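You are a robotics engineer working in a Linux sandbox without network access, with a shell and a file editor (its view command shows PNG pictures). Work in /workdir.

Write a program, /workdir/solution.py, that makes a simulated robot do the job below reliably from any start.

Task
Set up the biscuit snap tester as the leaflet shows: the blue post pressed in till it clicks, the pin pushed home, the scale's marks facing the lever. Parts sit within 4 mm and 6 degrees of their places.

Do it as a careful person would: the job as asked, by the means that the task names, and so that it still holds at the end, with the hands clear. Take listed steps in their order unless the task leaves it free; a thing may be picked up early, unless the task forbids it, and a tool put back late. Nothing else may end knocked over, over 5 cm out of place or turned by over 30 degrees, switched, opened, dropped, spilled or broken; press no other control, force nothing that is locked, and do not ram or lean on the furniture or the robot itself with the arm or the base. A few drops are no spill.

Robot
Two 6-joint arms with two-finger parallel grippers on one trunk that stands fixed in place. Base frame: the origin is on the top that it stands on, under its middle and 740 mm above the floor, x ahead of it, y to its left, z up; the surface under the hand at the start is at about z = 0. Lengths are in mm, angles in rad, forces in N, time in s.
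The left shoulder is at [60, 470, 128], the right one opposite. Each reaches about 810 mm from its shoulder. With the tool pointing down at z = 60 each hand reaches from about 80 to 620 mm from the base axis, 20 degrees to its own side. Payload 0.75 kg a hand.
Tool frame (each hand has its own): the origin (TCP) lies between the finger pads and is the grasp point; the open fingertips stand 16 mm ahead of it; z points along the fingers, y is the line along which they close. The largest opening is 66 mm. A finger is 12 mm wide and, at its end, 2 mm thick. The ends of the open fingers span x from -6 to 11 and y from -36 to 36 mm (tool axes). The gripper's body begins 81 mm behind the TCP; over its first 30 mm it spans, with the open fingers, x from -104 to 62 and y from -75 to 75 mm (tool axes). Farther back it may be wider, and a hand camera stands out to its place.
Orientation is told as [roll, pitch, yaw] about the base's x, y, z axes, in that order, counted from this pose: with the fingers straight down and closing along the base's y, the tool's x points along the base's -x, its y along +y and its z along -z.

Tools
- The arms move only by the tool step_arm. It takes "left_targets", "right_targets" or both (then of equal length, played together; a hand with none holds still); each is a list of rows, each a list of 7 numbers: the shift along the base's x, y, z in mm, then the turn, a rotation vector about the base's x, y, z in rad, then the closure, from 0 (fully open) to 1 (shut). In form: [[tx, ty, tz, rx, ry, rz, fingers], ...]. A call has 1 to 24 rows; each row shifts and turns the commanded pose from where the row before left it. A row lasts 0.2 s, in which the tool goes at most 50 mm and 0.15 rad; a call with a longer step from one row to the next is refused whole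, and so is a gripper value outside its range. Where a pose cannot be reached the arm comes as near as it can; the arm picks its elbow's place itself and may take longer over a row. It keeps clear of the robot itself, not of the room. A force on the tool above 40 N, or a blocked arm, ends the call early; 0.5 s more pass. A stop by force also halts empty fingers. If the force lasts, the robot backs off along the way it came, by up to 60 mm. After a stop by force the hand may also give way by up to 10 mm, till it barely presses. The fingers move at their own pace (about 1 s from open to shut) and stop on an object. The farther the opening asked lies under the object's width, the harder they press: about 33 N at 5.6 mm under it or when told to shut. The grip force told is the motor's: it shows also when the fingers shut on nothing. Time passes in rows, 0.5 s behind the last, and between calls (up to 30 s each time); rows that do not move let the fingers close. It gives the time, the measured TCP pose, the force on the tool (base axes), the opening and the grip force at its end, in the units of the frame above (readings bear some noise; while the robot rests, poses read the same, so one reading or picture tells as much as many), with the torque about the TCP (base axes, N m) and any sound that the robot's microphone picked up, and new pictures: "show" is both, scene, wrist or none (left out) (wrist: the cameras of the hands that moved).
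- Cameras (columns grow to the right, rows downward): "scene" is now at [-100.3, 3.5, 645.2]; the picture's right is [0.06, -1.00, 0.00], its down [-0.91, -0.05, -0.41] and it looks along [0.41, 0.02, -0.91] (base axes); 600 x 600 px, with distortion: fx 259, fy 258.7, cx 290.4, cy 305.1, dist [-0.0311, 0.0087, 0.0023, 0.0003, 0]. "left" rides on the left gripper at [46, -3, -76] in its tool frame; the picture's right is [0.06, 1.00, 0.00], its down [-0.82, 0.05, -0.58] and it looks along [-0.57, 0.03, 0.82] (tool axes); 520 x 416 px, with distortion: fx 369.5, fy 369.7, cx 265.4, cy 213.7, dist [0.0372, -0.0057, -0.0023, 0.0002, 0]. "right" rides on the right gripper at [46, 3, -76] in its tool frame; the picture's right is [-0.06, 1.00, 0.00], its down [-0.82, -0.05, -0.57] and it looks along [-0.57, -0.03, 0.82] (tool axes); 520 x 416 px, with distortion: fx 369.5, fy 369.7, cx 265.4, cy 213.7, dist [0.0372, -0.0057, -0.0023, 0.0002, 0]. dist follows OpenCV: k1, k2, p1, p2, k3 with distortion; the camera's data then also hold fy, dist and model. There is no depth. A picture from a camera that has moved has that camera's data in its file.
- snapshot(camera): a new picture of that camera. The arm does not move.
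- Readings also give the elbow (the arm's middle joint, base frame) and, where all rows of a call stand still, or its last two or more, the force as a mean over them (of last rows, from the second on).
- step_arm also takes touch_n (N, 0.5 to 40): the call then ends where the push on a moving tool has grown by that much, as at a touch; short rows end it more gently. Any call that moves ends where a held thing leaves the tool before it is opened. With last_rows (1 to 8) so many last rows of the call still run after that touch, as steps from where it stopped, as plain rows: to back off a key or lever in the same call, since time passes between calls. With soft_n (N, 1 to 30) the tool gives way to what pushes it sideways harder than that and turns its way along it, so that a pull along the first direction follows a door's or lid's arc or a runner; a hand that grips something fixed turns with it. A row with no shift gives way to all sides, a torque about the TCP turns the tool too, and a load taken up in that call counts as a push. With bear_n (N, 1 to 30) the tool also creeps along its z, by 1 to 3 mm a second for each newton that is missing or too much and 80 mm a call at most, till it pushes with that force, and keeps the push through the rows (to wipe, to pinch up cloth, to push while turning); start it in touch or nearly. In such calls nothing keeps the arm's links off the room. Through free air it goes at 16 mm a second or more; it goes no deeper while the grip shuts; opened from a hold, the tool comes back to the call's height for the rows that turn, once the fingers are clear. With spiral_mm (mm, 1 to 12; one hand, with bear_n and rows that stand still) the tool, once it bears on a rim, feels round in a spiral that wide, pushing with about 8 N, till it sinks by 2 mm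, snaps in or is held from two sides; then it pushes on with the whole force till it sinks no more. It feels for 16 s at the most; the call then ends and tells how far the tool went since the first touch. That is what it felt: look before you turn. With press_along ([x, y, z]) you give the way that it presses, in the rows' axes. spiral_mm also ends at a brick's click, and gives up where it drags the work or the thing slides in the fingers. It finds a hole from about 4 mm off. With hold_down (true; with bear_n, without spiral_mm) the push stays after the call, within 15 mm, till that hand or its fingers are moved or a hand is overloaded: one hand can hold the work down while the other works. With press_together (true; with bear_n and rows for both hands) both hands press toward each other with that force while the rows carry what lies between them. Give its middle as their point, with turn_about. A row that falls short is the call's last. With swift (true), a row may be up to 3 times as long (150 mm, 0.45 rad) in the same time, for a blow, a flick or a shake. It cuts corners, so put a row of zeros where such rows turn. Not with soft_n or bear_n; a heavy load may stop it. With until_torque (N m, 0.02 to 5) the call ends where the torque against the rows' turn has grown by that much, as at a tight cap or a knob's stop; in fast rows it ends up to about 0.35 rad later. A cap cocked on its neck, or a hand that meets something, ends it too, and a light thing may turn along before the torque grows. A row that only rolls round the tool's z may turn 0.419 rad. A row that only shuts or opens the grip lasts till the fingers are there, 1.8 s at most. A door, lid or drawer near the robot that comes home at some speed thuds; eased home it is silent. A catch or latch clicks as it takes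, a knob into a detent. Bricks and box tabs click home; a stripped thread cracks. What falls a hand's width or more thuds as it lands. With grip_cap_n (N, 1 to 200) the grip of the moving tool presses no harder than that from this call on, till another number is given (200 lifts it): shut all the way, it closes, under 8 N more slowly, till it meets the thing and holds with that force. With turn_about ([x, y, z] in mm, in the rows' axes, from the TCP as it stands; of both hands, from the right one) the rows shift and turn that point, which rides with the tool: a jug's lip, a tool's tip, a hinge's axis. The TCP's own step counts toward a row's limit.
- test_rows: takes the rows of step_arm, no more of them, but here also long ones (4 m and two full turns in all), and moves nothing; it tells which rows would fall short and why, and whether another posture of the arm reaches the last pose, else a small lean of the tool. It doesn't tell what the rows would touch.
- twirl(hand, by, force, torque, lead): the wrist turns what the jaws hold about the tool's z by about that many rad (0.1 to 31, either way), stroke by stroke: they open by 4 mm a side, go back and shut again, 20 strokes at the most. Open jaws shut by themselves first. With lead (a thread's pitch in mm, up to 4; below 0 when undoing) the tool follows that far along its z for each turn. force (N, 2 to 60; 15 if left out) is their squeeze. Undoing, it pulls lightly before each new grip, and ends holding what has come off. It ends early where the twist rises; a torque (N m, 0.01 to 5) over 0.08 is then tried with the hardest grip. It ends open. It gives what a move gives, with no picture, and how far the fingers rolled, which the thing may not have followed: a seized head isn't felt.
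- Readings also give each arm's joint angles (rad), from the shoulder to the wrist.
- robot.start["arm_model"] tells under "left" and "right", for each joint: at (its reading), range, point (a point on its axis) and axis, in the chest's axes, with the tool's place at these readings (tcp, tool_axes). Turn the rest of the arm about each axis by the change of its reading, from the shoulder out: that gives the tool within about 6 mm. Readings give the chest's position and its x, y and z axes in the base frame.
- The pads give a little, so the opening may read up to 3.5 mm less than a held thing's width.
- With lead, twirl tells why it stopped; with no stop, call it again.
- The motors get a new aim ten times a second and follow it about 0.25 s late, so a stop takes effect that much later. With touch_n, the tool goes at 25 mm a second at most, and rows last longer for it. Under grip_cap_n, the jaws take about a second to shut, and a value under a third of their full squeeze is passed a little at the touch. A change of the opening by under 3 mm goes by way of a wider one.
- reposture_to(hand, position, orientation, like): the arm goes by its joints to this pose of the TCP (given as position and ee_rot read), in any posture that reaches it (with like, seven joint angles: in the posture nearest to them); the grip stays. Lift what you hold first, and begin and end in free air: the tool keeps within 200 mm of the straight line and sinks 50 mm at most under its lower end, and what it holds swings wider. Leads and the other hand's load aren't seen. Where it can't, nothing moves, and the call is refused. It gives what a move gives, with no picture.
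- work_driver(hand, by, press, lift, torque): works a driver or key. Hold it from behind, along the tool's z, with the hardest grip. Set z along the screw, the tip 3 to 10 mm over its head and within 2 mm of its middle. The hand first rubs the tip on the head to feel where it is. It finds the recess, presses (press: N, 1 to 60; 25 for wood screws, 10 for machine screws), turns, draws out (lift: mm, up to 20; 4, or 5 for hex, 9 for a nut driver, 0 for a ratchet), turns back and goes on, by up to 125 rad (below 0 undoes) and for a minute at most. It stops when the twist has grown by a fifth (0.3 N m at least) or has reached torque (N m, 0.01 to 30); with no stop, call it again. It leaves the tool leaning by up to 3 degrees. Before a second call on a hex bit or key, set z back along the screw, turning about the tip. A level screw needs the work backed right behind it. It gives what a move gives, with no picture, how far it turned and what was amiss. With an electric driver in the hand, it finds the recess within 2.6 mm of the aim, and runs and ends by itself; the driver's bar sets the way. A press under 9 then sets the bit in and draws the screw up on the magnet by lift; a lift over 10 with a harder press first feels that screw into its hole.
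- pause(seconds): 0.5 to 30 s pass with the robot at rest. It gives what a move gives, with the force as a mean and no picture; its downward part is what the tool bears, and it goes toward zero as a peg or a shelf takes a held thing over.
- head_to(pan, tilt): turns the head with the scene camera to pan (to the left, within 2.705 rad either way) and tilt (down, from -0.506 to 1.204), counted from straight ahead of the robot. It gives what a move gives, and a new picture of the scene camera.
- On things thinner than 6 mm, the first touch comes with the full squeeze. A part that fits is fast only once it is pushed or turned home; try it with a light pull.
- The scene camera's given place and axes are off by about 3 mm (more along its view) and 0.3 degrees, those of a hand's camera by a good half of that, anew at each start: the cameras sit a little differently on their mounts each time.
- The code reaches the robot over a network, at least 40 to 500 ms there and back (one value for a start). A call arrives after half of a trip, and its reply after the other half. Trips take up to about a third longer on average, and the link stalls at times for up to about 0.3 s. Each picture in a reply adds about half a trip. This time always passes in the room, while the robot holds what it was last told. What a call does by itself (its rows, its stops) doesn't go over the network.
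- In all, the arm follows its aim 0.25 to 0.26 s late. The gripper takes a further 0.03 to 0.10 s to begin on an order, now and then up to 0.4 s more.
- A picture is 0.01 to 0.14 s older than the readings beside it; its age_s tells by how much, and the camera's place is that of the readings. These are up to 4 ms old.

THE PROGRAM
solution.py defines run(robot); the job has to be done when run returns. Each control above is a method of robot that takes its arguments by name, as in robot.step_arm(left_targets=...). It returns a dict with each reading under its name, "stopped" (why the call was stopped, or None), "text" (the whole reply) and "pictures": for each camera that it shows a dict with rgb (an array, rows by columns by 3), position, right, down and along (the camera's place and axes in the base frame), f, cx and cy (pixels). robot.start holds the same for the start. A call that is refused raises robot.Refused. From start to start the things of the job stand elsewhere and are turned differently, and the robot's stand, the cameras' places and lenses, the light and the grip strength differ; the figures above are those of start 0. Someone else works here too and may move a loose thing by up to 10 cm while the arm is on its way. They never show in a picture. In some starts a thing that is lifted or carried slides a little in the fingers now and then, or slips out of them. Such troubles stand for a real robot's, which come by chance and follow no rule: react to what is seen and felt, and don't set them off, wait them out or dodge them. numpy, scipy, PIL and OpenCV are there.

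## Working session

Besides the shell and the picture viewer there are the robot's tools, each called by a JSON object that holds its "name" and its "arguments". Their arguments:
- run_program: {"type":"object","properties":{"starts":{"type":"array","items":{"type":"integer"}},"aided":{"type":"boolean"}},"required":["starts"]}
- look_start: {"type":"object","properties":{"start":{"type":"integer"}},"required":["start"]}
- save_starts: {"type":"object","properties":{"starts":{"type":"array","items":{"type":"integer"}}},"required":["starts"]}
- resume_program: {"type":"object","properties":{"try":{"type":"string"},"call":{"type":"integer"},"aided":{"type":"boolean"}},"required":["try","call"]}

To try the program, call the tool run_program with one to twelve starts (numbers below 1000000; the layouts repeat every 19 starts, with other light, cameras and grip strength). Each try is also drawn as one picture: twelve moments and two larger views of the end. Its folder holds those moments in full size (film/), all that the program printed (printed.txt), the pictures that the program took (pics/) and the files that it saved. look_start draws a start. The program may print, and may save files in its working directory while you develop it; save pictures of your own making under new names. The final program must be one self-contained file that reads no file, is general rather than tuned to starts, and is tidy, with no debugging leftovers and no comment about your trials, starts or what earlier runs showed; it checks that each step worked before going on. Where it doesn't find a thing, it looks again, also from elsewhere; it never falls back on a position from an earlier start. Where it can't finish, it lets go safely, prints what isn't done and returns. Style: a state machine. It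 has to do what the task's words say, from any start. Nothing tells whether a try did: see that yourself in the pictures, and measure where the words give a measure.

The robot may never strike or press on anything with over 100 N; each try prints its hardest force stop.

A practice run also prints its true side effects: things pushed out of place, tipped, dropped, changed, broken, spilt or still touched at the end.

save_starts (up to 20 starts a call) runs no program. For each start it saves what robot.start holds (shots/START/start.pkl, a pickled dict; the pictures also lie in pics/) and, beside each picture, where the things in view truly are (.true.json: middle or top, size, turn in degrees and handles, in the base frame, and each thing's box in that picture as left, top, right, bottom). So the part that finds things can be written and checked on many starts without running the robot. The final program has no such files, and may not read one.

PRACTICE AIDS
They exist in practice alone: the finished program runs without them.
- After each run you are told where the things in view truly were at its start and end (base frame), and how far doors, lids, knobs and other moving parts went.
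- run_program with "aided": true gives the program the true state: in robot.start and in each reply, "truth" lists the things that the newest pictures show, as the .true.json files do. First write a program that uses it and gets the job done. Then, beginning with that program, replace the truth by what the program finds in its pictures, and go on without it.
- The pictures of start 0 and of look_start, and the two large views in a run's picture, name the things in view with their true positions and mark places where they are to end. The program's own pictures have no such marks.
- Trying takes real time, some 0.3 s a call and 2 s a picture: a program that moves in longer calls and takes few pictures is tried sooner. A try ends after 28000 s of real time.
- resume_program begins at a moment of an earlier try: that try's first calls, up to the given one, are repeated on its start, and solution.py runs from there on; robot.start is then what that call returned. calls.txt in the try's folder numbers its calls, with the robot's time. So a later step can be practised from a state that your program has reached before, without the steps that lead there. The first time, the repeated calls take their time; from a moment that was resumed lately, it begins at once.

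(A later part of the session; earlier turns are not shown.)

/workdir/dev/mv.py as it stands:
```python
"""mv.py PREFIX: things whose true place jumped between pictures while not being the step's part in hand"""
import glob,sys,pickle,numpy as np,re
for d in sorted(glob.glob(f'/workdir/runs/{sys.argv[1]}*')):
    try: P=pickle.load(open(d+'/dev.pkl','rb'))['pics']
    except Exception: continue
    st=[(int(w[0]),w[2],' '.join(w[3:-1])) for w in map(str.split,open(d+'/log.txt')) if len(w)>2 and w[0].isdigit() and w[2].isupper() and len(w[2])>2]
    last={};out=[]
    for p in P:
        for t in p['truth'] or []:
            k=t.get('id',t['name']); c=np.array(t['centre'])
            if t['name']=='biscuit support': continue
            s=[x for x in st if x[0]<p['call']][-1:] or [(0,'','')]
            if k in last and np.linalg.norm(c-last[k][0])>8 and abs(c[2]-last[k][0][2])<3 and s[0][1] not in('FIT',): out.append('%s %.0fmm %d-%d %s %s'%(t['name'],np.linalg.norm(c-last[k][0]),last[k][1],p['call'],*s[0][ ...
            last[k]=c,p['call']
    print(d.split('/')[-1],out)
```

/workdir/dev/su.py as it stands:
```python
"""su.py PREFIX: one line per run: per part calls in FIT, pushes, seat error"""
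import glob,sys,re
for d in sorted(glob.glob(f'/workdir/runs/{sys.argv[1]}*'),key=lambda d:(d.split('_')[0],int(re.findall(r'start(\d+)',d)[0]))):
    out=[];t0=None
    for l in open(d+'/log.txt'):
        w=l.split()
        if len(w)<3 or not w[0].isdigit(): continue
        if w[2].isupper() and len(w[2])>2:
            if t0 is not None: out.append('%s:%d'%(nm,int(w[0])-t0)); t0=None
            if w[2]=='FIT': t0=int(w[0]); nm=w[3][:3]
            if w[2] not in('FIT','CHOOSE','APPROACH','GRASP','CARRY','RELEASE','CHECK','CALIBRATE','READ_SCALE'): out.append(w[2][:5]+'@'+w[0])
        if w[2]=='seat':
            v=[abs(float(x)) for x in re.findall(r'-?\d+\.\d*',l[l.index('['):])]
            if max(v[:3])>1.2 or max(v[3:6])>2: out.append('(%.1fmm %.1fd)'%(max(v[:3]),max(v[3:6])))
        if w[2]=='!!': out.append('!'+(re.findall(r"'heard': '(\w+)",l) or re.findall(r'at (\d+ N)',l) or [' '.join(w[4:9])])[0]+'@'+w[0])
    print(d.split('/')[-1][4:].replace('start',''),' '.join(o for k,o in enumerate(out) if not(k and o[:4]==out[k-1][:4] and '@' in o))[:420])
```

```bash
cd /workdir; rm -rf runs/*/pics; cp -r src /tmp/src_015; python3 dev/su.py 015; python3 dev/mv.py 015; cat dev/lp; df -h . | tail -1
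```

```text
0 SURVE@0 SEEK@7 cup:12 sup:10 !None {'every row is in@96 sup:10 gui:8 !snap@175 piv:9 bis:6 lev:13 SEEK@239 SURVE@241 SEEK@246 FINIS@278
1 SURVE@0 !None {'every row is in@6 cup:8 sup:9 !None {'every row is in@64 sup:10 gui:10 !snap@148 piv:12 bis:6 lev:17 (3.9mm 0.9d) lev:2 (5.3mm 1.0d) lev:2 (5.0mm 1.0d) lev:2 (4.9mm 1.0d) lev:2 (5.8mm 1.0d) SEEK@291 SURVE@293 SEEK@298 FINIS@330
4 SURVE@0 !None {'every row is in@6 SEEK@15 !None {'left hand would fall@18 cup:12 sup:9 sup:8 gui:13 !snap@155 piv:10 bis:4 lev:20 pin:22 sca:14 car:9 lar:12 (1.7mm 0.3d) med:8 sma:11 (3.2mm 3.5d) SEEK@416 SURVE@418 SEEK@423 FINIS@463
6 SURVE@0 !None {'every row is in@6 cup:10 sup:13 sup:9 gui:24 !snap@176 piv:10 bis:7 lev:14 (5.7mm 0.8d) lev:2 SET_D@279 pin:19 sca:11 car:11 SEEK@398 lar:16 med:11 !None {'right hand would fall@477 sma:14 SEEK@513 SURVE@515 SEEK@521 FINIS@561
7 SURVE@0 cup:10 sup:10 sup:12 !None {'right hand out of@109 RECOV@110 !None {'right hand out of@111 RECOV@111 !None {'right hand out of@115 RECOV@116 !None {'right hand out of@120 RECOV@120 !None {'right hand out of@124 RECOV@125 !None {'right hand out of@129 RECOV@129 !None {'right hand out of@133 RECOV@134 !None {'right hand out of@138 RECOV@139 !None {'right hand out of@143 RECOV@143 !None {'right hand out of@147 R
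9 SURVE@0 cup:16 sup:12 sup:11 gui:11 !snap@159 piv:11 !None {'every row is in@166 bis:6 !stopped in row 1 (right@214 RECOV@214 SEEK@217 SURVE@219 SEEK@222 SURVE@224 SEEK@227 SURVE@229 SEEK@232 SURVE@234 FINIS@237
10 SURVE@0 cup:10 sup:13 sup:10 gui:11 !snap@153 piv:11 bis:4 SET_D@208 lev:13 pin:20 sca:11 car:12 !None {'right hand out of@352 RECOV@353 car:14 lar:12 SET_D@433 med:13 SEEK@474 SURVE@476 SEEK@482 FINIS@523
13 SURVE@0 !None {'every row is in@6 SEEK@14 !None {'left hand would fall@17 SEEK@41 !None {'left hand would fall@44 SEEK@68 !None {'left hand would fall@71 SEEK@95 FINIS@97
14 SURVE@0 !None {'every row is in@6 cup:13 sup:9 sup:10 gui:10 !snap@162 piv:14 bis:6 lev:12 SET_D@243 pin:25 !None {'every row is in@306 sca:16 SEEK@347 !pop@367 RECOV@368 SEEK@371 SURVE@373 SEEK@378 FINIS@418
15 SURVE@0 cup:17 !None {'every row is in@51 sup:9 sup:14 gui:17 !None {'every row is in@147 !snap@171 piv:11 bis:8 lev:20 pin:26 SET_D@310 sca:9 !None {'right hand would fall@347 car:11 lar:16 med:13 sma:10 FINIS@477
17 SURVE@0 cup:31 !None {'every row is in@58 sup:12 sup:9 gui:7 !snap@163 piv:10 bis:5 lev:18 pin:27 !None {'every row is in@288 sca:10 !None {'every row is in@319 car:9 lar:15 !None {'every row is in@388 med:7 (1.3mm 1.9d) sma:9 FINIS@450
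18 SURVE@0 cup:9 sup:23 sup:8 gui:11 !snap@156 piv:12 bis:9 lev:16 (1.6mm 0.7d) lev:1 pin:37 sca:24 car:11 lar:18 med:14 sma:13 FINIS@477
015_start0 []
015_start1 []
015_start10 []
015_start13 ['crumb cup 88mm 10-14 APPROACH cup']
015_start14 ['weight carrier 62mm 231-233 APPROACH pin']
015_start15 []
015_start17 []
015_start18 []
015_start4 ['crumb cup 64mm 12-15 APPROACH cup']
015_start6 ['large weight 70mm 396-398 APPROACH large']
015_start7 []
015_start9 []
#!/bin/bash
# short log: no joint columns
/workdir/dev/lg "$@" | sed -E 's/push \[[^]]*\] miss \[[^]]*\] F \[[^]]*\] at/push/; s/ sur / s/; s/ len / l/; s/ sc / /; s/see#/#/; s/ calls / c /'
/dev/vda        252G  2.5G   79G   4% /
```

```bash
cd /workdir && grep -n "CHOOSE pin\|CHECK lever" runs/015_start0/log.txt | head -3; awk '/CHECK lever/{f=1} f' runs/015_start0/log.txt | cut -c1-170 | head -90
```

```text
395: 236   595 CHECK lever right
422: 246   626 CHOOSE pin right
425: 248   631 CHOOSE pin right
 236   595 CHECK lever right
 237   596    see#199 p59 base++++  sc 0.83 sur 0 len 1195 [ 0.5 -0.1  0.4  0.1 -0.1 -0. ] 0.5s
 237   596    see#200 p59 pivot  sc 0.71 sur 1 len 651 [-0.8  0.2 -0.1  0.1  0.2  0.2] 0.1s
 237   596    see#201 p59 guide  sc 0.00 sur 0 len 0 [0. 0. 0. 0. 0. 0.] 0.0s
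 237   596    see#202 p59 support 1  sc 0.78 sur 0 len 90 [ 0.3 -0.1 -0.1 -0.  -0.  -0. ] 0.0s
 237   596    see#203 p59 support 2  sc 0.00 sur 0 len 0 [0. 0. 0. 0. 0. 0.] 0.0s
 237   596    see#204 p59 base  sc 0.98 sur 0 len 488 [ 0.3 -0.   0.2  0.1 -0.2  0. ] 0.0s
 237   596    see#205 p59 lever  sc 0.82 sur 1 len 723 [-0.8  0.7 -0.3  0.3 -0.3  0.1] 0.5s
 237   596    see#206 p59 lever wide sc 0.83 sur 0 len 720 [-1.9  1.  -1.   0.5 -0.3  0.1] 1.5s
 237   596   seat [-0.9  0.5 -0.   0.3 -0.2  0. ]
 237   596 CHOOSE lever right
 237   596   plan pin right w 18 lean -5 cost 4.5 [ 276.2 -284.6   45.2] spot [385.    0.    8.9]
 237   596 APPROACH pin right
 239   610    see#207 p60 holder+  sc 0.72 sur 7 len 1976 [-0.5 -0.6  2.2 -0.8 -0.1  0.1] 0.5s
 239   610    see#208 p60 holder+ wide sc 0.72 sur 7 len 1975 [-0.5 -0.7  2.2 -0.8 -0.1  0.1] 0.8s
 239   610    see#209 p60 pin  sc 0.59 sur 3 len 431 [ 0.   0.8  0.4 -1.2 -0.  -0.5] 0.2s
 239   610    see#210 p60 pin  sc 0.59 sur 3 len 431 [ 0.   0.8  0.4 -1.2 -0.  -0.5] 0.2s
 239   610    see#211 p60 pin wide sc 0.58 sur 1 len 423 [ 0.   0.7  0.6 -1.5  0.  -0.5] 0.2s
 239   610    see#212 p60 holder  sc 0.86 sur 4 len 1520 [-0.2  0.7 -1.2  0.5  0.2  0.1] 0.1s
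 239   610    see#213 p60 pin  sc 0.60 sur 5 len 430 [ 0.1  0.6  1.  -1.2  0.  -0.5] 0.2s
 239   610    see#214 p60 pin wide sc 0.62 sur 3 len 429 [ 0.1  0.7  0.8 -1.4  0.  -0.6] 1.6s
 239   610 SEEK pin right
 241   616    search p61 pin False 0.22  up 1.00 0.4s
 241   616 SURVEY pin right
 244   621    search p62 pin False 0.45  up 1.00 0.9s
 245   623    search p63 pin False 0.50  up 1.00 1.0s
 246   626    search p64 pin False 0.47  up 1.00 1.0s
 246   626 CHOOSE pin right
 246   626 SEEK pin right
 248   631    search p65 pin False 0.17  up 1.00 0.7s
 248   631 CHOOSE pin right
 248   631 SEEK pin right
 250   634    search p66 pin False 0.21  up 1.00 0.2s
 250   634 CHOOSE pin right
 250   634 SEEK pin right
 252   639    search p67 pin False 0.03  up 1.00 0.4s
 252   639 CHOOSE pin right
 252   639 SEEK pin right
 254   643    search p68 pin False 0.31  up 1.00 0.2s
 254   643 CHOOSE pin right
 254   643 SEEK pin right
 256   648    search p69 pin False 0.00  up 1.00 0.0s
 256   648 CHOOSE pin right
 256   648 SEEK pin right
 258   653    search p70 pin False 0.18  up 1.00 0.4s
 258   653 CHOOSE pin right
 258   653 SEEK pin right
 260   658    search p71 pin False 0.00  up 1.00 0.0s
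 260   658 CHOOSE pin right
 260   658 SEEK pin right
 262   662    search p72 pin False 0.00  up 1.00 0.0s
 262   662 CHOOSE pin right
 262   662 SEEK pin right
 264   667    search p73 pin False 0.00  up 1.00 0.0s
 264   667 CHOOSE pin right
 264   667 SEEK pin right
 268   675    search p74 pin False 0.00  up 1.00 0.2s
 268   675 CHOOSE pin left
 268   675 SEEK pin left
 270   679    search p75 pin False 0.00  up 1.00 0.0s
 270   679 CHOOSE pin left
 270   679 SEEK pin left
 272   683    search p76 pin False 0.01  up 1.00 0.2s
 272   683 CHOOSE pin left
 272   683 SEEK pin left
 274   687    search p77 pin False 0.24  up 1.00 0.1s
 274   687 CHOOSE pin left
 274   687 SEEK pin left
 276   691    search p78 pin False 0.00  up 1.00 0.0s
 276   691 CHOOSE pin left
 276   691 SEEK pin left
 278   696    search p79 pin False 0.14  up 1.00 0.5s
 278   696 CHOOSE pin left
 278   696 FINISH pin left
 279   698   open 76.0 66.0
 282   705   open 75.9 65.9
```

```bash
cd /workdir && cat src/30_vision.py; cat dev/sv.py; cd dev && python3 sv.py 015_start0 213 p60 212
```

```text
# ---------------------------------------------------------------- pictures

class Picture:
    """A camera picture, freed of its colour cast, with the maps that the searches use."""

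    # hue, its tolerance, the usual least saturation, the least of a pale face
    HUES = {"red": (2, 13, 0.36, 0.2), "green": (135, 55, 0.28, 0.1), "blue": (218, 25, 0.34, 0.14),
            "brass": (50, 18, 0.45, 0.3), "wood": (33, 15, 0.26, 0.22)}
    BINS = 8

    def __init__(self, data):
        rgb = np.asarray(data["rgb"], np.float32)[..., :3]
        few = rgb[::4, ::4].reshape(-1, 3)
        grey = few[(few.min(1) > 0.68 * few.max(1)) & (few.min(1) > 15) & (few.max(1) < 245)]
        cast = np.median(grey / grey.mean(1, keepdims=True), 0) if len(grey) > 200 else np.ones(3)
        self.rgb = cv2.GaussianBlur(rgb / cast.astype(np.float32), (0, 0), 0.6)
        self.size = np.array(rgb.shape[1::-1])
        self.focal = np.array([data["f"], data.get("fy", data["f"])])
        self.centre = np.array([data["cx"], data["cy"]])
        self.lens = np.array(data.get("dist", np.zeros(5)), float)
        self.maps = {}

    def halved(self):
        half = copy(self)
        half.rgb, half.focal, half.centre, half.maps = cv2.pyrDown(self.rgb), self.focal / 2, self.centre / 2, {}
        half.size = np.array(half.rgb.shape[1::-1])
        return half

    def project(self, points):
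        depth = np.maximum(points[..., 2], 1.0)
        x, y = np.clip(points[..., 0] / depth, -2, 2), np.clip(points[..., 1] / depth, -2, 2)
        k1, k2, p1, p2, k3 = self.lens
        r = x * x + y * y
        return np.stack([x * k + 2 * p1 * x * y + p2 * (r + 2 * x * x),
                         y * k + 2 * p2 * x * y + p1 * (r + 2 * y * y)], -1) * self.focal + self.centre

    def within(self, pixels, border=3):
        return np.all((pixels >= border) & (pixels < self.size - border), -1)

    def colour(self, name, pale=False):
        """How well each pixel suits a colour, from 0 to 1. Glossy faces that mirror something bright look pale."""
        if (name, pale) not in self.maps:
            hue, saturation, value = cv2.split(cv2.cvtColor(self.rgb + 3, cv2.COLOR_RGB2HSV))
            if name in self.HUES:
                middle, width, least, palest = self.HUES[name]
                slack = 3 / (saturation + 0.01) if pale else 0
                fit = (ramp(np.abs((hue - middle + 180) % 360 - 180) - slack, 1.3 * width, 0.8 * width)
                       * ramp(saturation / (palest if pale else least), 0.65, 1.15))
            else:
                table = np.percentile(value[::4, ::4], 35)
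                fit = {"white": ramp(saturation, 0.38, 0.25) * ramp(value, 0.9 * min(table, 60), 1.5 * min(table, 60)),
                       "dark": ramp(saturation, 0.38, 0.25) * ramp(value, 150, 100),
                       "metal": np.ones_like(value)}[name]
            self.maps[name, pale] = fit.astype(np.float32)
        return self.maps[name, pale]

    def edges(self):
        """For each direction, how near each pixel is to an edge with that normal."""
        if "edges" not in self.maps:
            gx, gy = (cv2.Sobel(self.rgb, cv2.CV_32F, *d, scale=1 / 8) for d in ((1, 0), (0, 1)))
            layers = np.stack([contrast(gx * np.cos(a) + gy * np.sin(a), self.rgb)
                               for a in np.arange(self.BINS, dtype=np.float32) * np.pi / self.BINS])
            best = layers.max(0) + 1e-6
            layers = (best / (best + 0.04) * ramp(layers / best, 0.75, 0.93)).astype(np.float32)
            self.maps["edges"] = np.stack([cv2.GaussianBlur(cv2.dilate(v, np.ones((3, 3))), (0, 0), 1.2) for v in layers])
        return self.maps["edges"]


def contrast(slope, rgb):
    """Edge strength from a colour slope: relative to the brightness, with changes of hue counting more."""
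    light = slope.mean(-1)
    tint = ((slope - light[..., None]) ** 2).sum(-1)
    return np.sqrt(light ** 2 + 2 * tint) / (rgb.mean(-1) + 25)


def sample(image, pixels):
    pixels = pixels.astype(np.float32)
    return cv2.remap(image, pixels[..., 0], pixels[..., 1], cv2.INTER_LINEAR, borderMode=cv2.BORDER_REPLICATE)


class Outline:
    """The edges of a shape at the pose T (camera frame) as they should show in a picture."""

    def __init__(self, picture, shape, T, screens=(), most=500):
        self.picture, self.T = picture, T
        rows = shape.outline(inv(T)[:3, 3])
        points = carry(T, rows[0])
        pixels = picture.project(points)
        along = picture.project(points + 0.1 * rows[1] @ T[:3, :3].T) - pixels
        length = norm(along) * 10 * shape.PITCH
        keep = np.flatnonzero(picture.within(pixels) & (points[:, 2] > 20) & (length > 0.1))
        for screen, place, grow in screens:
            back = inv(place)
            keep = keep[~screen.hides(back[:3, 3], carry(back, points[keep]), grow)]
        self.share = len(keep) / max(len(points), 1)
        length = np.minimum(length[keep], 5)
        self.length = length.sum()
        step = max(self.length / most, 1.0)
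        keep = keep[np.flatnonzero(np.diff(np.r_[0, np.cumsum(length) // step]))]
        self.weight = self.length / max(len(keep), 1)
        self.local, self.tangent, out, self.colours, self.contour = (column[keep] for column in rows)
        self.pixels, self.normal = pixels[keep], unit(along[keep, ::-1] * [1, -1])
        outward = picture.project(points[keep] + 0.1 * out @ T[:3, :3].T) - self.pixels
        self.normal *= np.where((outward * self.normal).sum(1) < 0, -1, 1)[:, None]

    def slopes(self, T):
        """How far each edge point lies along its normal at the pose T, and how that changes with T."""
        points = carry(T, self.local)
        moved = ((self.picture.project(points) - self.pixels) * self.normal).sum(1)
        n = self.normal * self.picture.focal / points[:, 2:]
        n = np.c_[n, -(n * points[:, :2]).sum(1) / points[:, 2]]
        return moved, np.c_[n, np.cross(points - T[:3, 3], n)]

    def tint(self, pixels, pale):
        """How well the picture has each edge's own colour at these pixels (one row for each edge point)."""
        fit = np.ones(pixels.shape[:2], np.float32)
        for name in set(self.colours):
            rows = self.colours == name
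            fit[rows] = sample(self.picture.colour(name, pale), pixels[rows])
        return fit

    def crossings(self, reach):
        """Edges of the picture along each normal: their distances and their credit."""
        steps = np.arange(-reach - 3, reach + 3.1, 0.5)
        line = self.pixels[:, None] + steps[:, None] * self.normal[:, None]
        side = (self.normal[:, ::-1] * [1, -1])[:, None] * min(self.weight / 2.5, 1.5)
        rgb = sum(sample(self.picture.rgb, line + k * side) for k in (-1, 0, 1)) / 3
        slope = rgb[:, 6:-4] - rgb[:, 4:-6]
        sharp = contrast(slope, np.zeros(3))
        before, here, after = sharp[:, :-2], sharp[:, 1:-1], sharp[:, 2:]
        peak = (here > before) & (here >= after)
        where = steps[6:-6] + 0.25 * peak * (after - before) / np.maximum(2 * here - before - after, 1e-9)
        strength = contrast(slope, rgb[:, 5:-5])[:, 1:-1]
        inner, outer = self.tint(line[:, 2:-10], True), self.tint(line[:, 11:-1], False)
        vivid = (np.isin(self.colours, ("red", "green", "blue", "brass")) & self.contour)[:, None]
        credit = strength ** 2 / (strength ** 2 + 0.022 ** 2) * (0.15 + 0.85 * inner) * (1 - 0.5 * vivid * outer)
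        return where, credit * peak

    def best_shift(self, axes, reach):
        """The shift in the plane of two axes (camera frame, mm) that lays the outline best on the edges, and its score."""
        picture, rows = self.picture, slice(None, None, max(len(self.pixels) // 100, 1))
        points, normal, colours = carry(self.T, self.local[rows]), self.normal[rows], self.colours[rows]
        pitch = 2 * points[:, 2].mean() / picture.focal[0]
        count = int(np.clip(reach / pitch, 3, 30))
        shifts = np.array(list(product(range(-count, count + 1), repeat=2))) @ axes * pitch
        at = picture.project((points[:, None] + shifts).astype(np.float32))
        layer = np.round(np.arctan2(normal[:, 1], normal[:, 0]) * picture.BINS / np.pi).astype(int) % picture.BINS
        u, v = np.clip(at + 0.5, 0, picture.size - 1).astype(int).transpose(2, 0, 1)
        tint = np.ones(u.shape, np.float32)
        for name in set(colours):
            same = colours == name
            tint[same] = sample(picture.colour(name, True), at[same] - 1.5 * normal[same, None])
        score = np.where(picture.within(at, 0), picture.edges()[layer[:, None], v, u] * (0.2 + 0.8 * tint), 0.3)
        score = np.average(score, 0, np.where(self.contour[rows], 1, 0.5)) - 0.04 * (norm(shifts) / count / pitch) ** 2
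        return shifts[score.argmax()], score.max()


class Match:
    """A shape laid onto a picture's edges, starting at T and held to a prior pose by its covariance."""

    SWELL = 0.3  # pixels by which blur may widen or narrow a whole contour

    def __init__(self, picture, shape, T, prior, cov, screens, widths=(3.0, 1.6, 0.9, 0.7)):
        self.T, self.score, self.length, self.share, self.surprise = T, 0.0, 0.0, 0.0, 0.0
        stiffness = np.linalg.inv(cov)
        for width in widths:
            outline = Outline(picture, shape, T, screens)
            if len(outline.pixels) < 12:
                return
            where, credit = outline.crossings(np.ceil(2.5 * width))
            trust = np.where(outline.contour, 1, 0.4) * outline.weight / 4
            for _ in range(4):
                moved, J = outline.slopes(T)
                gap = where - moved[:, None]
                near = credit * np.exp(-0.5 * (gap / width) ** 2)
                vote = (near * credit) ** 2
                miss = (vote * gap).sum(1) / (vote.sum(1) + 1e-12)
                weight = trust * near.max(1) / (near.max(1) + 0.15) / max(width, 0.8) ** 2
                swell = weight * outline.contour
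                shared = J.T @ swell / (swell.sum() + 1 / self.SWELL ** 2)
                self.information = J.T @ (J * weight[:, None]) - np.outer(shared, J.T @ swell)
                self.pull = J.T @ (weight * miss) - shared * (swell @ miss)
                step = np.linalg.solve(self.information + stiffness, self.pull - stiffness @ offset(T, prior))
                self.T, T = T, nudge(T, step)
        self.outline, self.miss, self.weight = outline, miss, weight
        self.hits = (credit * np.exp(-0.5 * (gap / 1.1) ** 2)).max(1)
        self.score, self.length, self.share = np.average(self.hits, weights=trust), outline.length, outline.share
        self.surprise = offset(self.T, prior) @ stiffness @ offset(self.T, prior)

    @property
    def merit(self):
        return self.score - 0.003 * self.surprise


def match(picture, shape, prior, cov, screens=()):
    """The best match of a shape near a prior pose (camera frame), searched as widely as cov asks."""
    best = Match(picture, shape, prior, prior, cov, screens)
    outline = Outline(picture, shape, prior, screens)
    if len(outline.pixels) < 12:
        return best
    draws = np.random.default_rng(0).standard_normal((24, 6)) @ np.linalg.cholesky(cov).T
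    moves = np.array([picture.project(carry(nudge(prior, d), outline.local)) - outline.pixels for d in draws])
    sway = np.sqrt((moves.mean(1) ** 2).sum(1).mean())
    warp = np.sqrt(((moves - moves.mean(1, keepdims=True)) ** 2).sum(2).mean())
    if sway + warp < 2.5:
        return best
    seeds = []
    for draw in [np.zeros(6)] + list(draws[:int(np.clip(4 * (warp - 1), 0, 24))]):
        T = nudge(prior, draw)
        middle, wanted = carry(T, outline.local.mean(0)), carry(prior, outline.local.mean(0))
        T[:3, 3] += wanted * middle[2] / wanted[2] - middle
        trial = Outline(picture, shape, T, screens, 200)
        if len(trial.pixels) >= 12:
            shift, score = trial.best_shift(np.array([X, Y]), 2.5 * sway * middle[2] / picture.focal[0])
            seeds.append((score, pose(shift) @ T))
    seeds.sort(key=lambda seed: -seed[0])
    return max([best] + [Match(picture, shape, T, prior, cov, screens, (4.0, 2.5, 1.5, 0.9, 0.7)) for _, T in seeds[:4]],
               key=lambda m: m.merit)


def camera_pose(data):
    left, _, right = np.linalg.svd(np.array([data["right"], data["down"], data["along"]]).T)
    return pose(data["position"], left @ right)


"""sv.py RUN see# see# ... -> pics/m.png"""
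from lib import *
def load(run): return pickle.load(open(f'/workdir/runs/{run}/dev.pkl','rb'))
def getpic(D,no):
    p=dict(D['pics'][no]); p['rgb']=cv2.imdecode(p['rgb'],1)[...,::-1]; return p
def scr(s): return [(SHAPES[a] if isinstance(a,str) else fingers(a),b,c) for a,b,c in s['screens']]
if __name__=='__main__':
    ims=[];lab=[];sc=1.2;crop=None
    for a in sys.argv[1:]:
        if 'start' in a: D=load(a); continue
        if a[0]=='z': sc=float(a[1:]); crop=(620,500); continue
        if a[0]=='p': p=getpic(D,int(a[1:])); ims.append(draw(p['rgb'],[],sc=1.2,rot180=p['cam']!='scene')); lab.append(a); continue
        s=D['sees'][int(a)]; p=getpic(D,s['no']); pic=Picture(p); sh=SHAPES[kind_of(s['name'])]
        if s.get('riders'): sh=Shape(sh.colour,*sh.solids,*sh.hollows,*[b.moved(t,SHAPES[k].colour) for k,t in s['riders'] for b in SHAPES[k].solids+SHAPES[k].hollows])
        m=Match(pic,sh,s['T'],s['T'],spread(.001,.001),scr(s),(.7,))
        ims.append(draw(p['rgb'],[m],sc=sc,crop=crop,rot180=p['cam']!='scene')); lab.append('%s %s %.2f'%(a,s['name'],s['score']))
    sheet(ims,3 if len(ims)!=4 else 2,labels=lab)
```

View /workdir/pics/m.png

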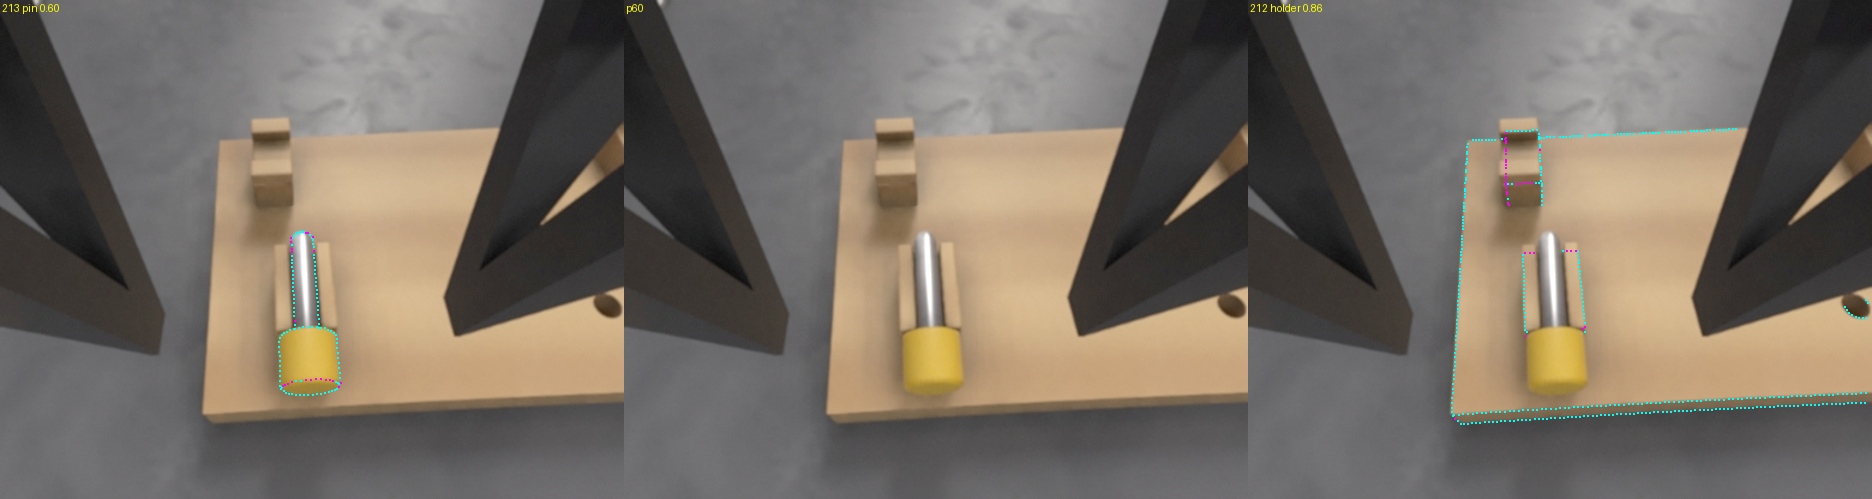

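```bash
cd /workdir && dev/lp 015_start1 205 291 | cut -c1-130 | grep -v "support\|guide" | head -170
```

```text
205 #191 p48 lever .84 s3 l592 [-2.5 0 .3 0 .2 .1]
205 #193 p48 base++++ .89 s0 l537 [.2 0 -.3 -.1 0 -.1]
205 #194 p48 pivot .75 s2 l186 [-.8 0 -.5 -.2 -.2 0]
206 push [-4.9 -.2 4.6 .1 -.1 .1]
207 push [-5.1 -.1 4.8 .1 -.1 0]
208 push [-6 .4 -.6 .1 .1 -.1]
209 push [-5.8 -.2 -.6 -.2 .5 .1]
210 push [-4.5 .1 -.8 -.1 .1 -.1]
211 push [-4.2 -.2 -.8 .1 .3 .2]
211 RELEASE lever right
213 open 26.0 26.2
215 CHECK lever right
216 #199 p49 base++++ .89 s1 l1213 [.4 .1 .8 .1 0 .1]
216 #200 p49 pivot .82 s1 l662 [-.7 -.5 0 -.1 .4 -.1]
216 #205 p49 lever .86 s2 l763 [.3 -.3 -.4 -1.1 -.2 .3]
216 seat [-3.9 -.2 -.1 -.9 -.2 .3]
216 CHOOSE lever right
219 plan lever left w 12 lean 5 cost .0 [316.7 129.8 85.4] spot None
219 APPROACH lever left
221 #207 p50 lever .92 s1 l756 [-.3 0 -.7 .2 .3 -.1]
221 #208 p50 leaflet .94 s3 l191 [-2.4 .4 .5 -.1 .4 .4]
221 plan lever left w 12 lean 5 cost .0 [316.1 129.2 85.4] spot None
221 GRASP lever left
222 trim 0 c .6 [-.4 -.8 -3.2 -.3 -.2 0] -> [-.4 -.8 -3.2 -.3 -.2 0]
224 #209 p51 lever .93 s3 l787 [-.6 -.2 -.6 .8 .2 0]
228 trim 4 c .5 [-.7 -.5 -4.2 -.7 .3 -.2] -> [.2 -.1 .2 -.2 -1.1 -.1]
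229 shut 11.5 32.8
229 FIT lever left
230 push [-1.5 .3 -.4 0 0 -.1]
231 push [.4 -1 -.3 0 -.1 -.2]
231 RELEASE lever left
233 open 26.0 26.5
235 CHECK lever left
236 #210 p52 base++++ .76 s2 l1862 [.2 -.4 .6 -.1 .3 0]
236 #212 p52 pivot .79 s0 l702 [.5 .3 .2 0 -.1 -.1]
236 #216 p52 base .77 s1 l943 [-.3 -.1 .3 0 .1 .1]
236 #217 p52 lever .75 s2 l667 [-1.1 -.7 0 -.6 -.7 -.5]
236 seat [-1.8 1.8 -5.3 -1 -.5 -.3]
236 CHOOSE lever left
236 plan lever left w 12 lean 4 cost .0 [316.3 126.8 80.1] spot None
236 APPROACH lever left
238 #219 p53 lever .92 s8 l735 [.4 -2.8 3.4 -.1 .7 .2]
238 #221 p53 leaflet .92 s1 l210 [.6 .9 .7 -.1 .1 -.1]
238 plan lever left w 12 lean 5 cost .0 [314.4 127.4 83.1] spot None
238 GRASP lever left
240 trim 1 c .6 [-1.8 1.8 -5.2 -.2 -.1 0] -> [-.7 1 1.3 -.8 .1 0]
242 #222 p54 lever .91 s5 l776 [-.2 -.1 .1 1.1 .6 -.1]
246 trim 4 c .9 [1.4 .3 -5.1 -1 .3 0] -> [-.8 .2 -.6 -.5 .5 0]
247 shut 11.3 32.2
247 FIT lever left
248 push [-.7 .1 -2.6 -.2 0 -.2]
249 push [-.6 -.1 -2.6 -.2 0 -.1]
249 RELEASE lever left
251 open 26.0 26.3
253 CHECK lever left
254 #224 p55 base++++ .77 s0 l1857 [-.2 -.2 .4 0 .1 0]
254 #226 p55 pivot .84 s0 l661 [0 .1 0 0 .1 0]
254 #230 p55 base .77 s0 l933 [-.1 -.1 .2 -.1 .1 .1]
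254 #231 p55 lever .75 s2 l651 [.2 -.7 -.1 -.6 -.7 -.5]
254 seat [-1.6 1.6 -5 -1 -.5 -.4]
254 CHOOSE lever left
254 plan lever left w 12 lean 4 cost .0 [316 126.8 80.4] spot None
254 APPROACH lever left
256 #233 p56 lever .91 s8 l741 [-.3 -2.2 2.3 .1 .9 .2]
256 #235 p56 leaflet .91 s2 l208 [1.2 .8 .4 -.1 0 -.2]
256 plan lever left w 12 lean 5 cost .0 [314.8 127.1 81.9] spot None
256 GRASP lever left
258 trim 1 c .3 [-.6 .9 -5.8 -.2 -.1 .1] -> [0 -.3 .3 .6 0 -.5]
260 #236 p57 lever .89 s10 l779 [-.4 -.7 -.5 1.1 1.2 -.1]
263 trim 3 c .5 [.7 -.8 -6.2 -.8 .8 .1] -> [0 -.3 -.3 -.2 .2 -.1]
264 shut 11.6 33.1
264 FIT lever left
265 push [-.8 .5 -4.3 -.1 .3 -.2]
266 push [-.7 0 -4.5 .2 .1 -.3]
266 RELEASE lever left
268 open 26.0 26.6
270 CHECK lever left
271 #238 p58 base++++ .76 s0 l1881 [-.2 -.1 .4 0 0 0]
271 #240 p58 pivot .82 s0 l670 [-.1 .2 0 0 .1 0]
271 #244 p58 base .76 s0 l904 [0 -.2 .2 -.1 .1 0]
271 #245 p58 lever .76 s5 l690 [.2 -1.2 -1 -.8 -.5 -.9]
271 seat [-1.4 .6 -4.9 -1 -.2 -.7]
271 CHOOSE lever left
271 plan lever left w 12 lean 5 cost .0 [315.3 127.4 80.7] spot None
271 APPROACH lever left
273 #247 p59 lever .92 s8 l740 [-.9 -2.1 1.9 .1 .5 .1]
273 #249 p59 leaflet .91 s2 l207 [1.1 .7 .3 -.1 -.1 -.2]
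273 plan lever left w 12 lean 5 cost .0 [314.6 127.7 81.5] spot None
273 GRASP lever left
275 trim 1 c .5 [-.9 1 -5.1 -.4 0 -.2] -> [.2 .7 1.4 .2 .1 -.1]
277 #250 p60 lever .84 s8 l748 [-.3 -.7 -.3 .5 1.2 -.1]
279 trim 2 c .6 [-.7 1 -5.6 -.5 .7 .1] -> [.3 -.4 0 .5 .4 0]
280 shut 11.6 32.5
280 FIT lever left
281 push [-1 .4 -4.3 0 .2 -.3]
282 push [-1.1 -.3 -4.3 0 .2 -.4]
282 RELEASE lever left
284 open 26.0 26.5
286 CHECK lever left
287 #252 p61 base++++ .78 s1 l1880 [.1 -.1 .7 0 0 0]
287 #254 p61 pivot .85 s0 l675 [.1 .1 0 0 0 0]
287 #258 p61 base .78 s1 l893 [-.1 -.2 .2 -.1 .1 0]
287 #259 p61 lever .77 s6 l673 [.6 -1.4 -.9 -.7 -.5 -1]
287 seat [-1.4 .9 -5.8 -1 .4 -.5]
287 CHOOSE lever left
289 plan pin right w 18 lean -5 cost 4.2 [349.2 -181.8 45.3] spot [350 0 8.9]
289 APPROACH pin right
291 #261 p62 holder+ .76 s1 l2059 [.3 .2 -.1 -.1 .3 .2]
291 #263 p62 pin .60 s3 l457 [.6 0 .7 -.7 0 -.7]
291 #264 p62 pin .60 s3 l457 [.6 0 .7 -.7 0 -.7]
291 #266 p62 holder .85 s0 l1574 [0 0 .4 0 -.1 0]
291 #267 p62 pin .59 s3 l459 [.7 0 .6 -.6 0 -.7]
291 SEEK pin right
```

```bash
cd /workdir/dev && python3 sv.py 015_start1 210 216 217 p52 212 205
```

```text
(no output)
```

View /workdir/pics/m.png

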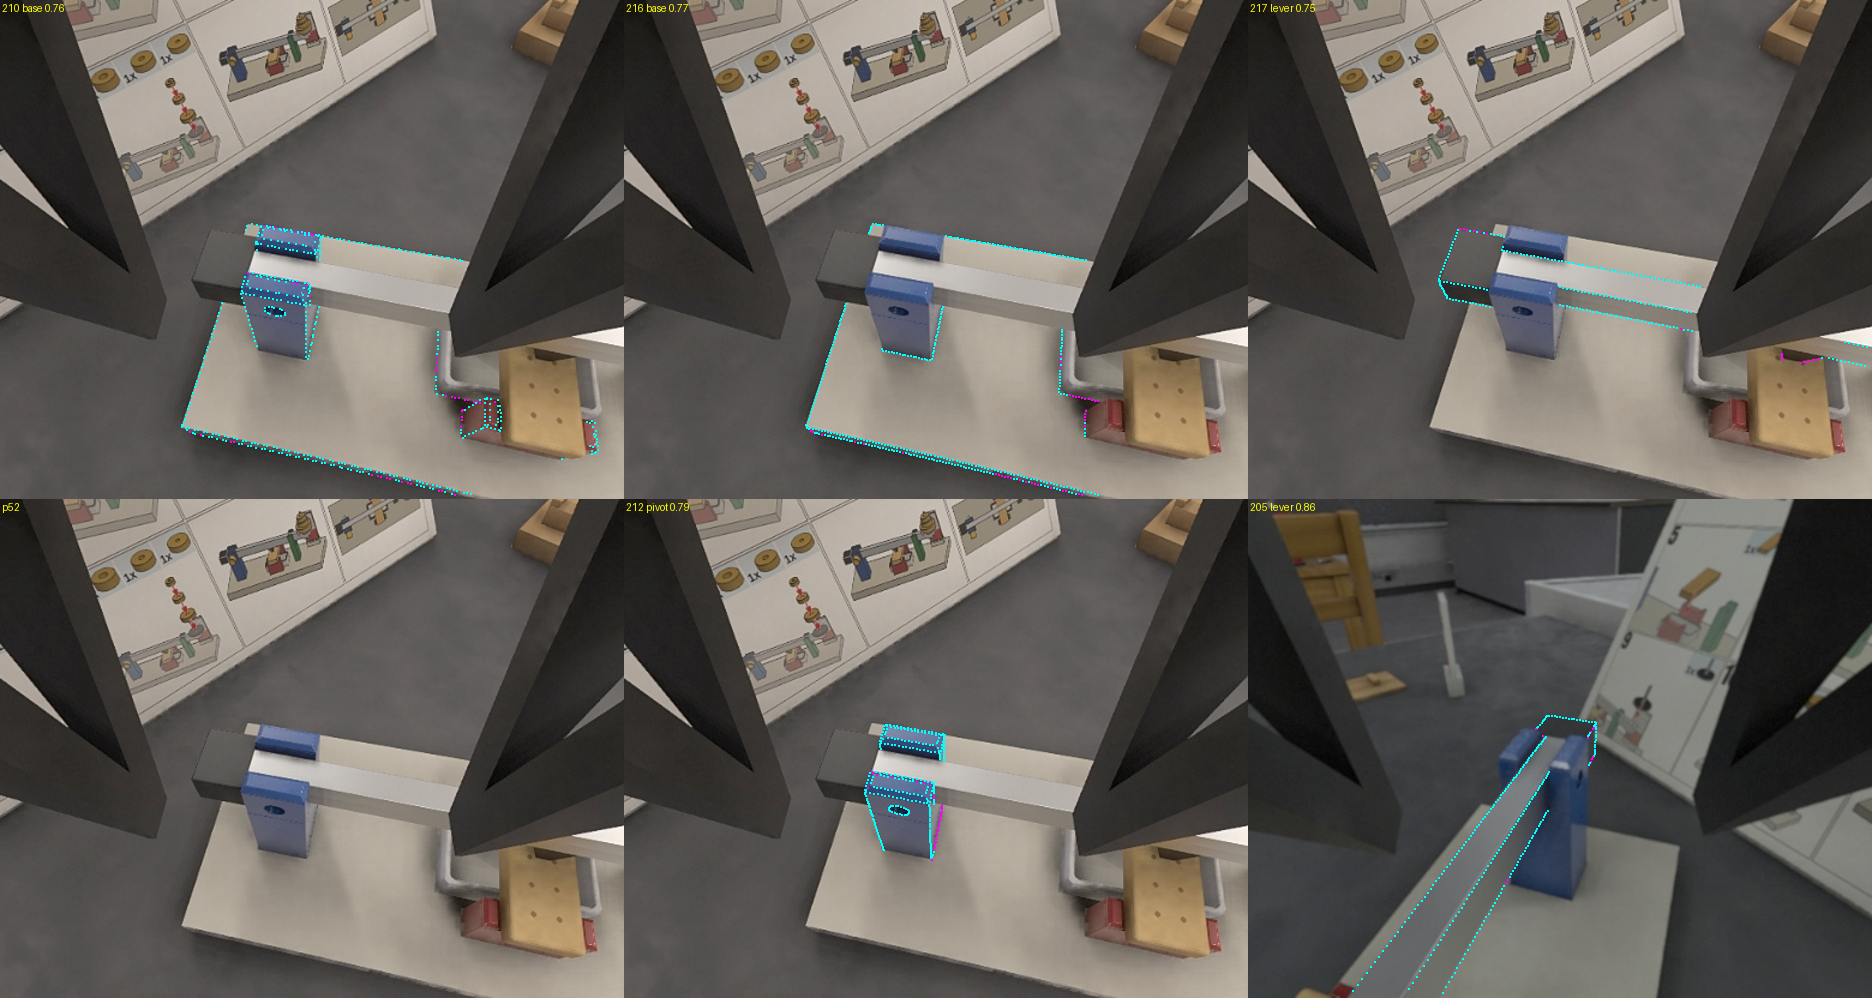

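```bash
cd /workdir && cat dev/lg; awk '$1>=408 && $1<=418' runs/015_start4/log.txt | cut -c1-130 | grep -v "push\|trim"; echo; awk '$1>=511 && $1<=515' runs/015_start6/log.txt | cut -c1-130 | grep -v "push\|trim"; echo; awk '$1>=472 && $1<=476' runs/015_start10/log.txt | cut -c1-130 | grep -v "push\|trim"
```

```text
#!/bin/bash
# lg RUN from to [all]
awk -v a=$2 -v b=$3 '$1>=a&&$1<=b' /workdir/runs/$1/log.txt | { if [ -z "$4" ]; then grep -v -E 'see#.*(wide|base  sc 0\.9)'; else cat; fi; } | sed -E 's/^ *([0-9]+) +[0-9]+/\1/; s/  */ /g; s/\[ /[/g; s/ \]/]/g; s/([0-9])\. /\1 /g; s/([0-9])\.\]/\1]/g; s/-0([] ])/0\1/g; s/([[ -])0\./\1./g; s/ [0-9.]+s$//' | cut -c1-230
 411   989 RELEASE small right
 413   991   open 35.9 35.4
 415   994 CHECK small right
 416   995    see#403 p87 base++++  sc 0.75 sur 1 len 1800 [-0.5 -0.8  0.2 -0.1  0.2  0.2] 0.6s
 416   995    see#404 p87 base++++ wide sc 0.74 sur 0 len 1804 [-0.5 -0.8  0.2 -0.1  0.2  0.2] 1.3s
 416   995    see#405 p87 guide  sc 0.77 sur 0 len 535 [-0.3 -0.1 -0.1 -0.1  0.1 -0.1] 0.1s
 416   995    see#406 p87 scale  sc 0.91 sur 0 len 320 [ 0.2 -0.2  0.  -0.  -0.  -0. ] 0.0s
 416   995    see#407 p87 large  sc 0.92 sur 0 len 349 [ 0.2  0.5  0.1  0.2 -0.   0.7] 0.3s
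 416   995    see#408 p87 medium  sc 0.41 sur 5 len 377 [ 0.6  0.9  0.4  0.6 -0.8  0.1] 0.1s
 416   995    see#409 p87 medium  sc 0.41 sur 5 len 377 [ 0.6  0.9  0.4  0.6 -0.8  0.1] 0.1s
 416   995    see#410 p87 medium wide sc 0.45 sur 2 len 327 [ 0.8  0.9 -0.1  0.4 -1.7  0.2] 0.2s
 416   995    see#411 p87 base  sc 0.96 sur 0 len 276 [ 0.  -0.1  0.  -0.  -0.   0. ] 0.1s
 416   995    see#412 p87 small  sc 0.57 sur 1 len 318 [-0.3 -0.8  0.3 -0.2 -0.1 -0.1] 0.1s
 416   995    see#413 p87 small wide sc 0.66 sur 3 len 266 [ 0.3  1.8 -3.5  3.7  1.2 -0.1] 0.2s
 416   995    see#414 p87 small wide sc 0.69 sur 1 len 253 [ 0.4  2.5 -4.5  5.3  0.9 -0.1] 0.8s
 416   995   seat [ 0.3  1.7 -3.2  3.5  1.2 -0.1]
 416   995 CHOOSE small right
 416   995 SEEK small right
 418  1003    search p88 small False 0.23  up 1.00 0.2s
 418  1003 SURVEY small right

 512  1164 CHECK small right
 513  1165    see#438 p95 base++++  sc 0.64 sur 4 len 1907 [-0.1  0.2  0.8 -0.2  0.6 -0. ] 0.5s
 513  1165    see#439 p95 base++++ wide sc 0.65 sur 2 len 1907 [-0.1  0.2  0.8 -0.2  0.6 -0. ] 1.1s
 513  1165    see#440 p95 guide  sc 0.78 sur 2 len 392 [-0.4  0.2 -0.9  0.   0.1 -0.1] 0.1s
 513  1165    see#441 p95 scale  sc 0.57 sur 1 len 241 [-0.1  0.   0.2  0.1  0.2  0.1] 0.0s
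 513  1165    see#442 p95 large  sc 0.95 sur 2 len 384 [ 0.8  0.2  0.7 -0.2 -0.1 -0. ] 0.1s
 513  1165    see#443 p95 medium  sc 0.47 sur 1 len 305 [ 0.3 -0.3  0.8 -0.2 -0.2 -0. ] 0.1s
 513  1165    see#444 p95 medium  sc 0.47 sur 1 len 305 [ 0.3 -0.3  0.8 -0.2 -0.2 -0. ] 0.1s
 513  1165    see#445 p95 medium wide sc 0.46 sur 0 len 305 [ 0.2 -0.2  0.7 -0.   0.6 -0. ] 0.1s
 513  1165    see#446 p95 base  sc 0.75 sur 1 len 686 [-0.1 -0.1  0.  -0.2 -0.2 -0. ] 0.1s
 513  1165    see#447 p95 small  sc 0.46 sur 2 len 298 [ 0.8 -0.1  1.3 -0.2  0.7 -0. ] 0.0s
 513  1165    see#448 p95 small wide sc 0.47 sur 1 len 297 [ 0.5 -0.2  1.6 -0.6  2.6 -0.1] 0.2s
 513  1165    see#449 p95 small wide sc 0.48 sur 0 len 293 [ 0.5  0.4 -1.6  2.8  1.9  0.2] 0.4s
 513  1165   seat [ 0.  0.  0.  0. -0.  0.]
 513  1165 SEEK small right
 515  1170    search p96 small False 0.01  up 1.00 0.1s
 515  1170 SURVEY small right

 473  1157 CHECK medium left
 474  1158    see#409 p94 base+++  sc 0.83 sur 0 len 1104 [-0.1  0.2 -0.1  0.1  0.   0.1] 0.5s
 474  1158    see#410 p94 guide  sc 0.76 sur 0 len 495 [-0.1  0.1 -0.3 -0.   0.1 -0.1] 0.1s
 474  1158    see#411 p94 scale  sc 0.00 sur 0 len 0 [0. 0. 0. 0. 0. 0.] 0.0s
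 474  1158    see#412 p94 large  sc 0.93 sur 1 len 355 [ 0.1 -0.1 -0.3  0.3 -0.5  0.1] 0.1s
 474  1158    see#413 p94 base  sc 0.88 sur 0 len 244 [-0.1 -0.1 -0.1 -0.  -0.1  0.1] 0.0s
 474  1158    see#414 p94 medium  sc 0.48 sur 2 len 497 [ 0.9  0.5  0.3  0.6 -0.3  0.1] 0.1s
 474  1158    see#415 p94 medium wide sc 0.47 sur 0 len 505 [ 0.9  0.9  0.9  1.2 -0.5  0.3] 0.3s
 474  1158    see#416 p94 medium wide sc 0.47 sur 0 len 504 [ 0.9  1.1  1.2  1.7 -0.2  1.1] 1.2s
 474  1158   seat [-0. -0.  0. -0. -0. -0.]
 474  1158 SEEK medium left
 476  1164    search p95 medium False 0.00  up 1.00 0.0s
 476  1164 SURVEY medium left
```

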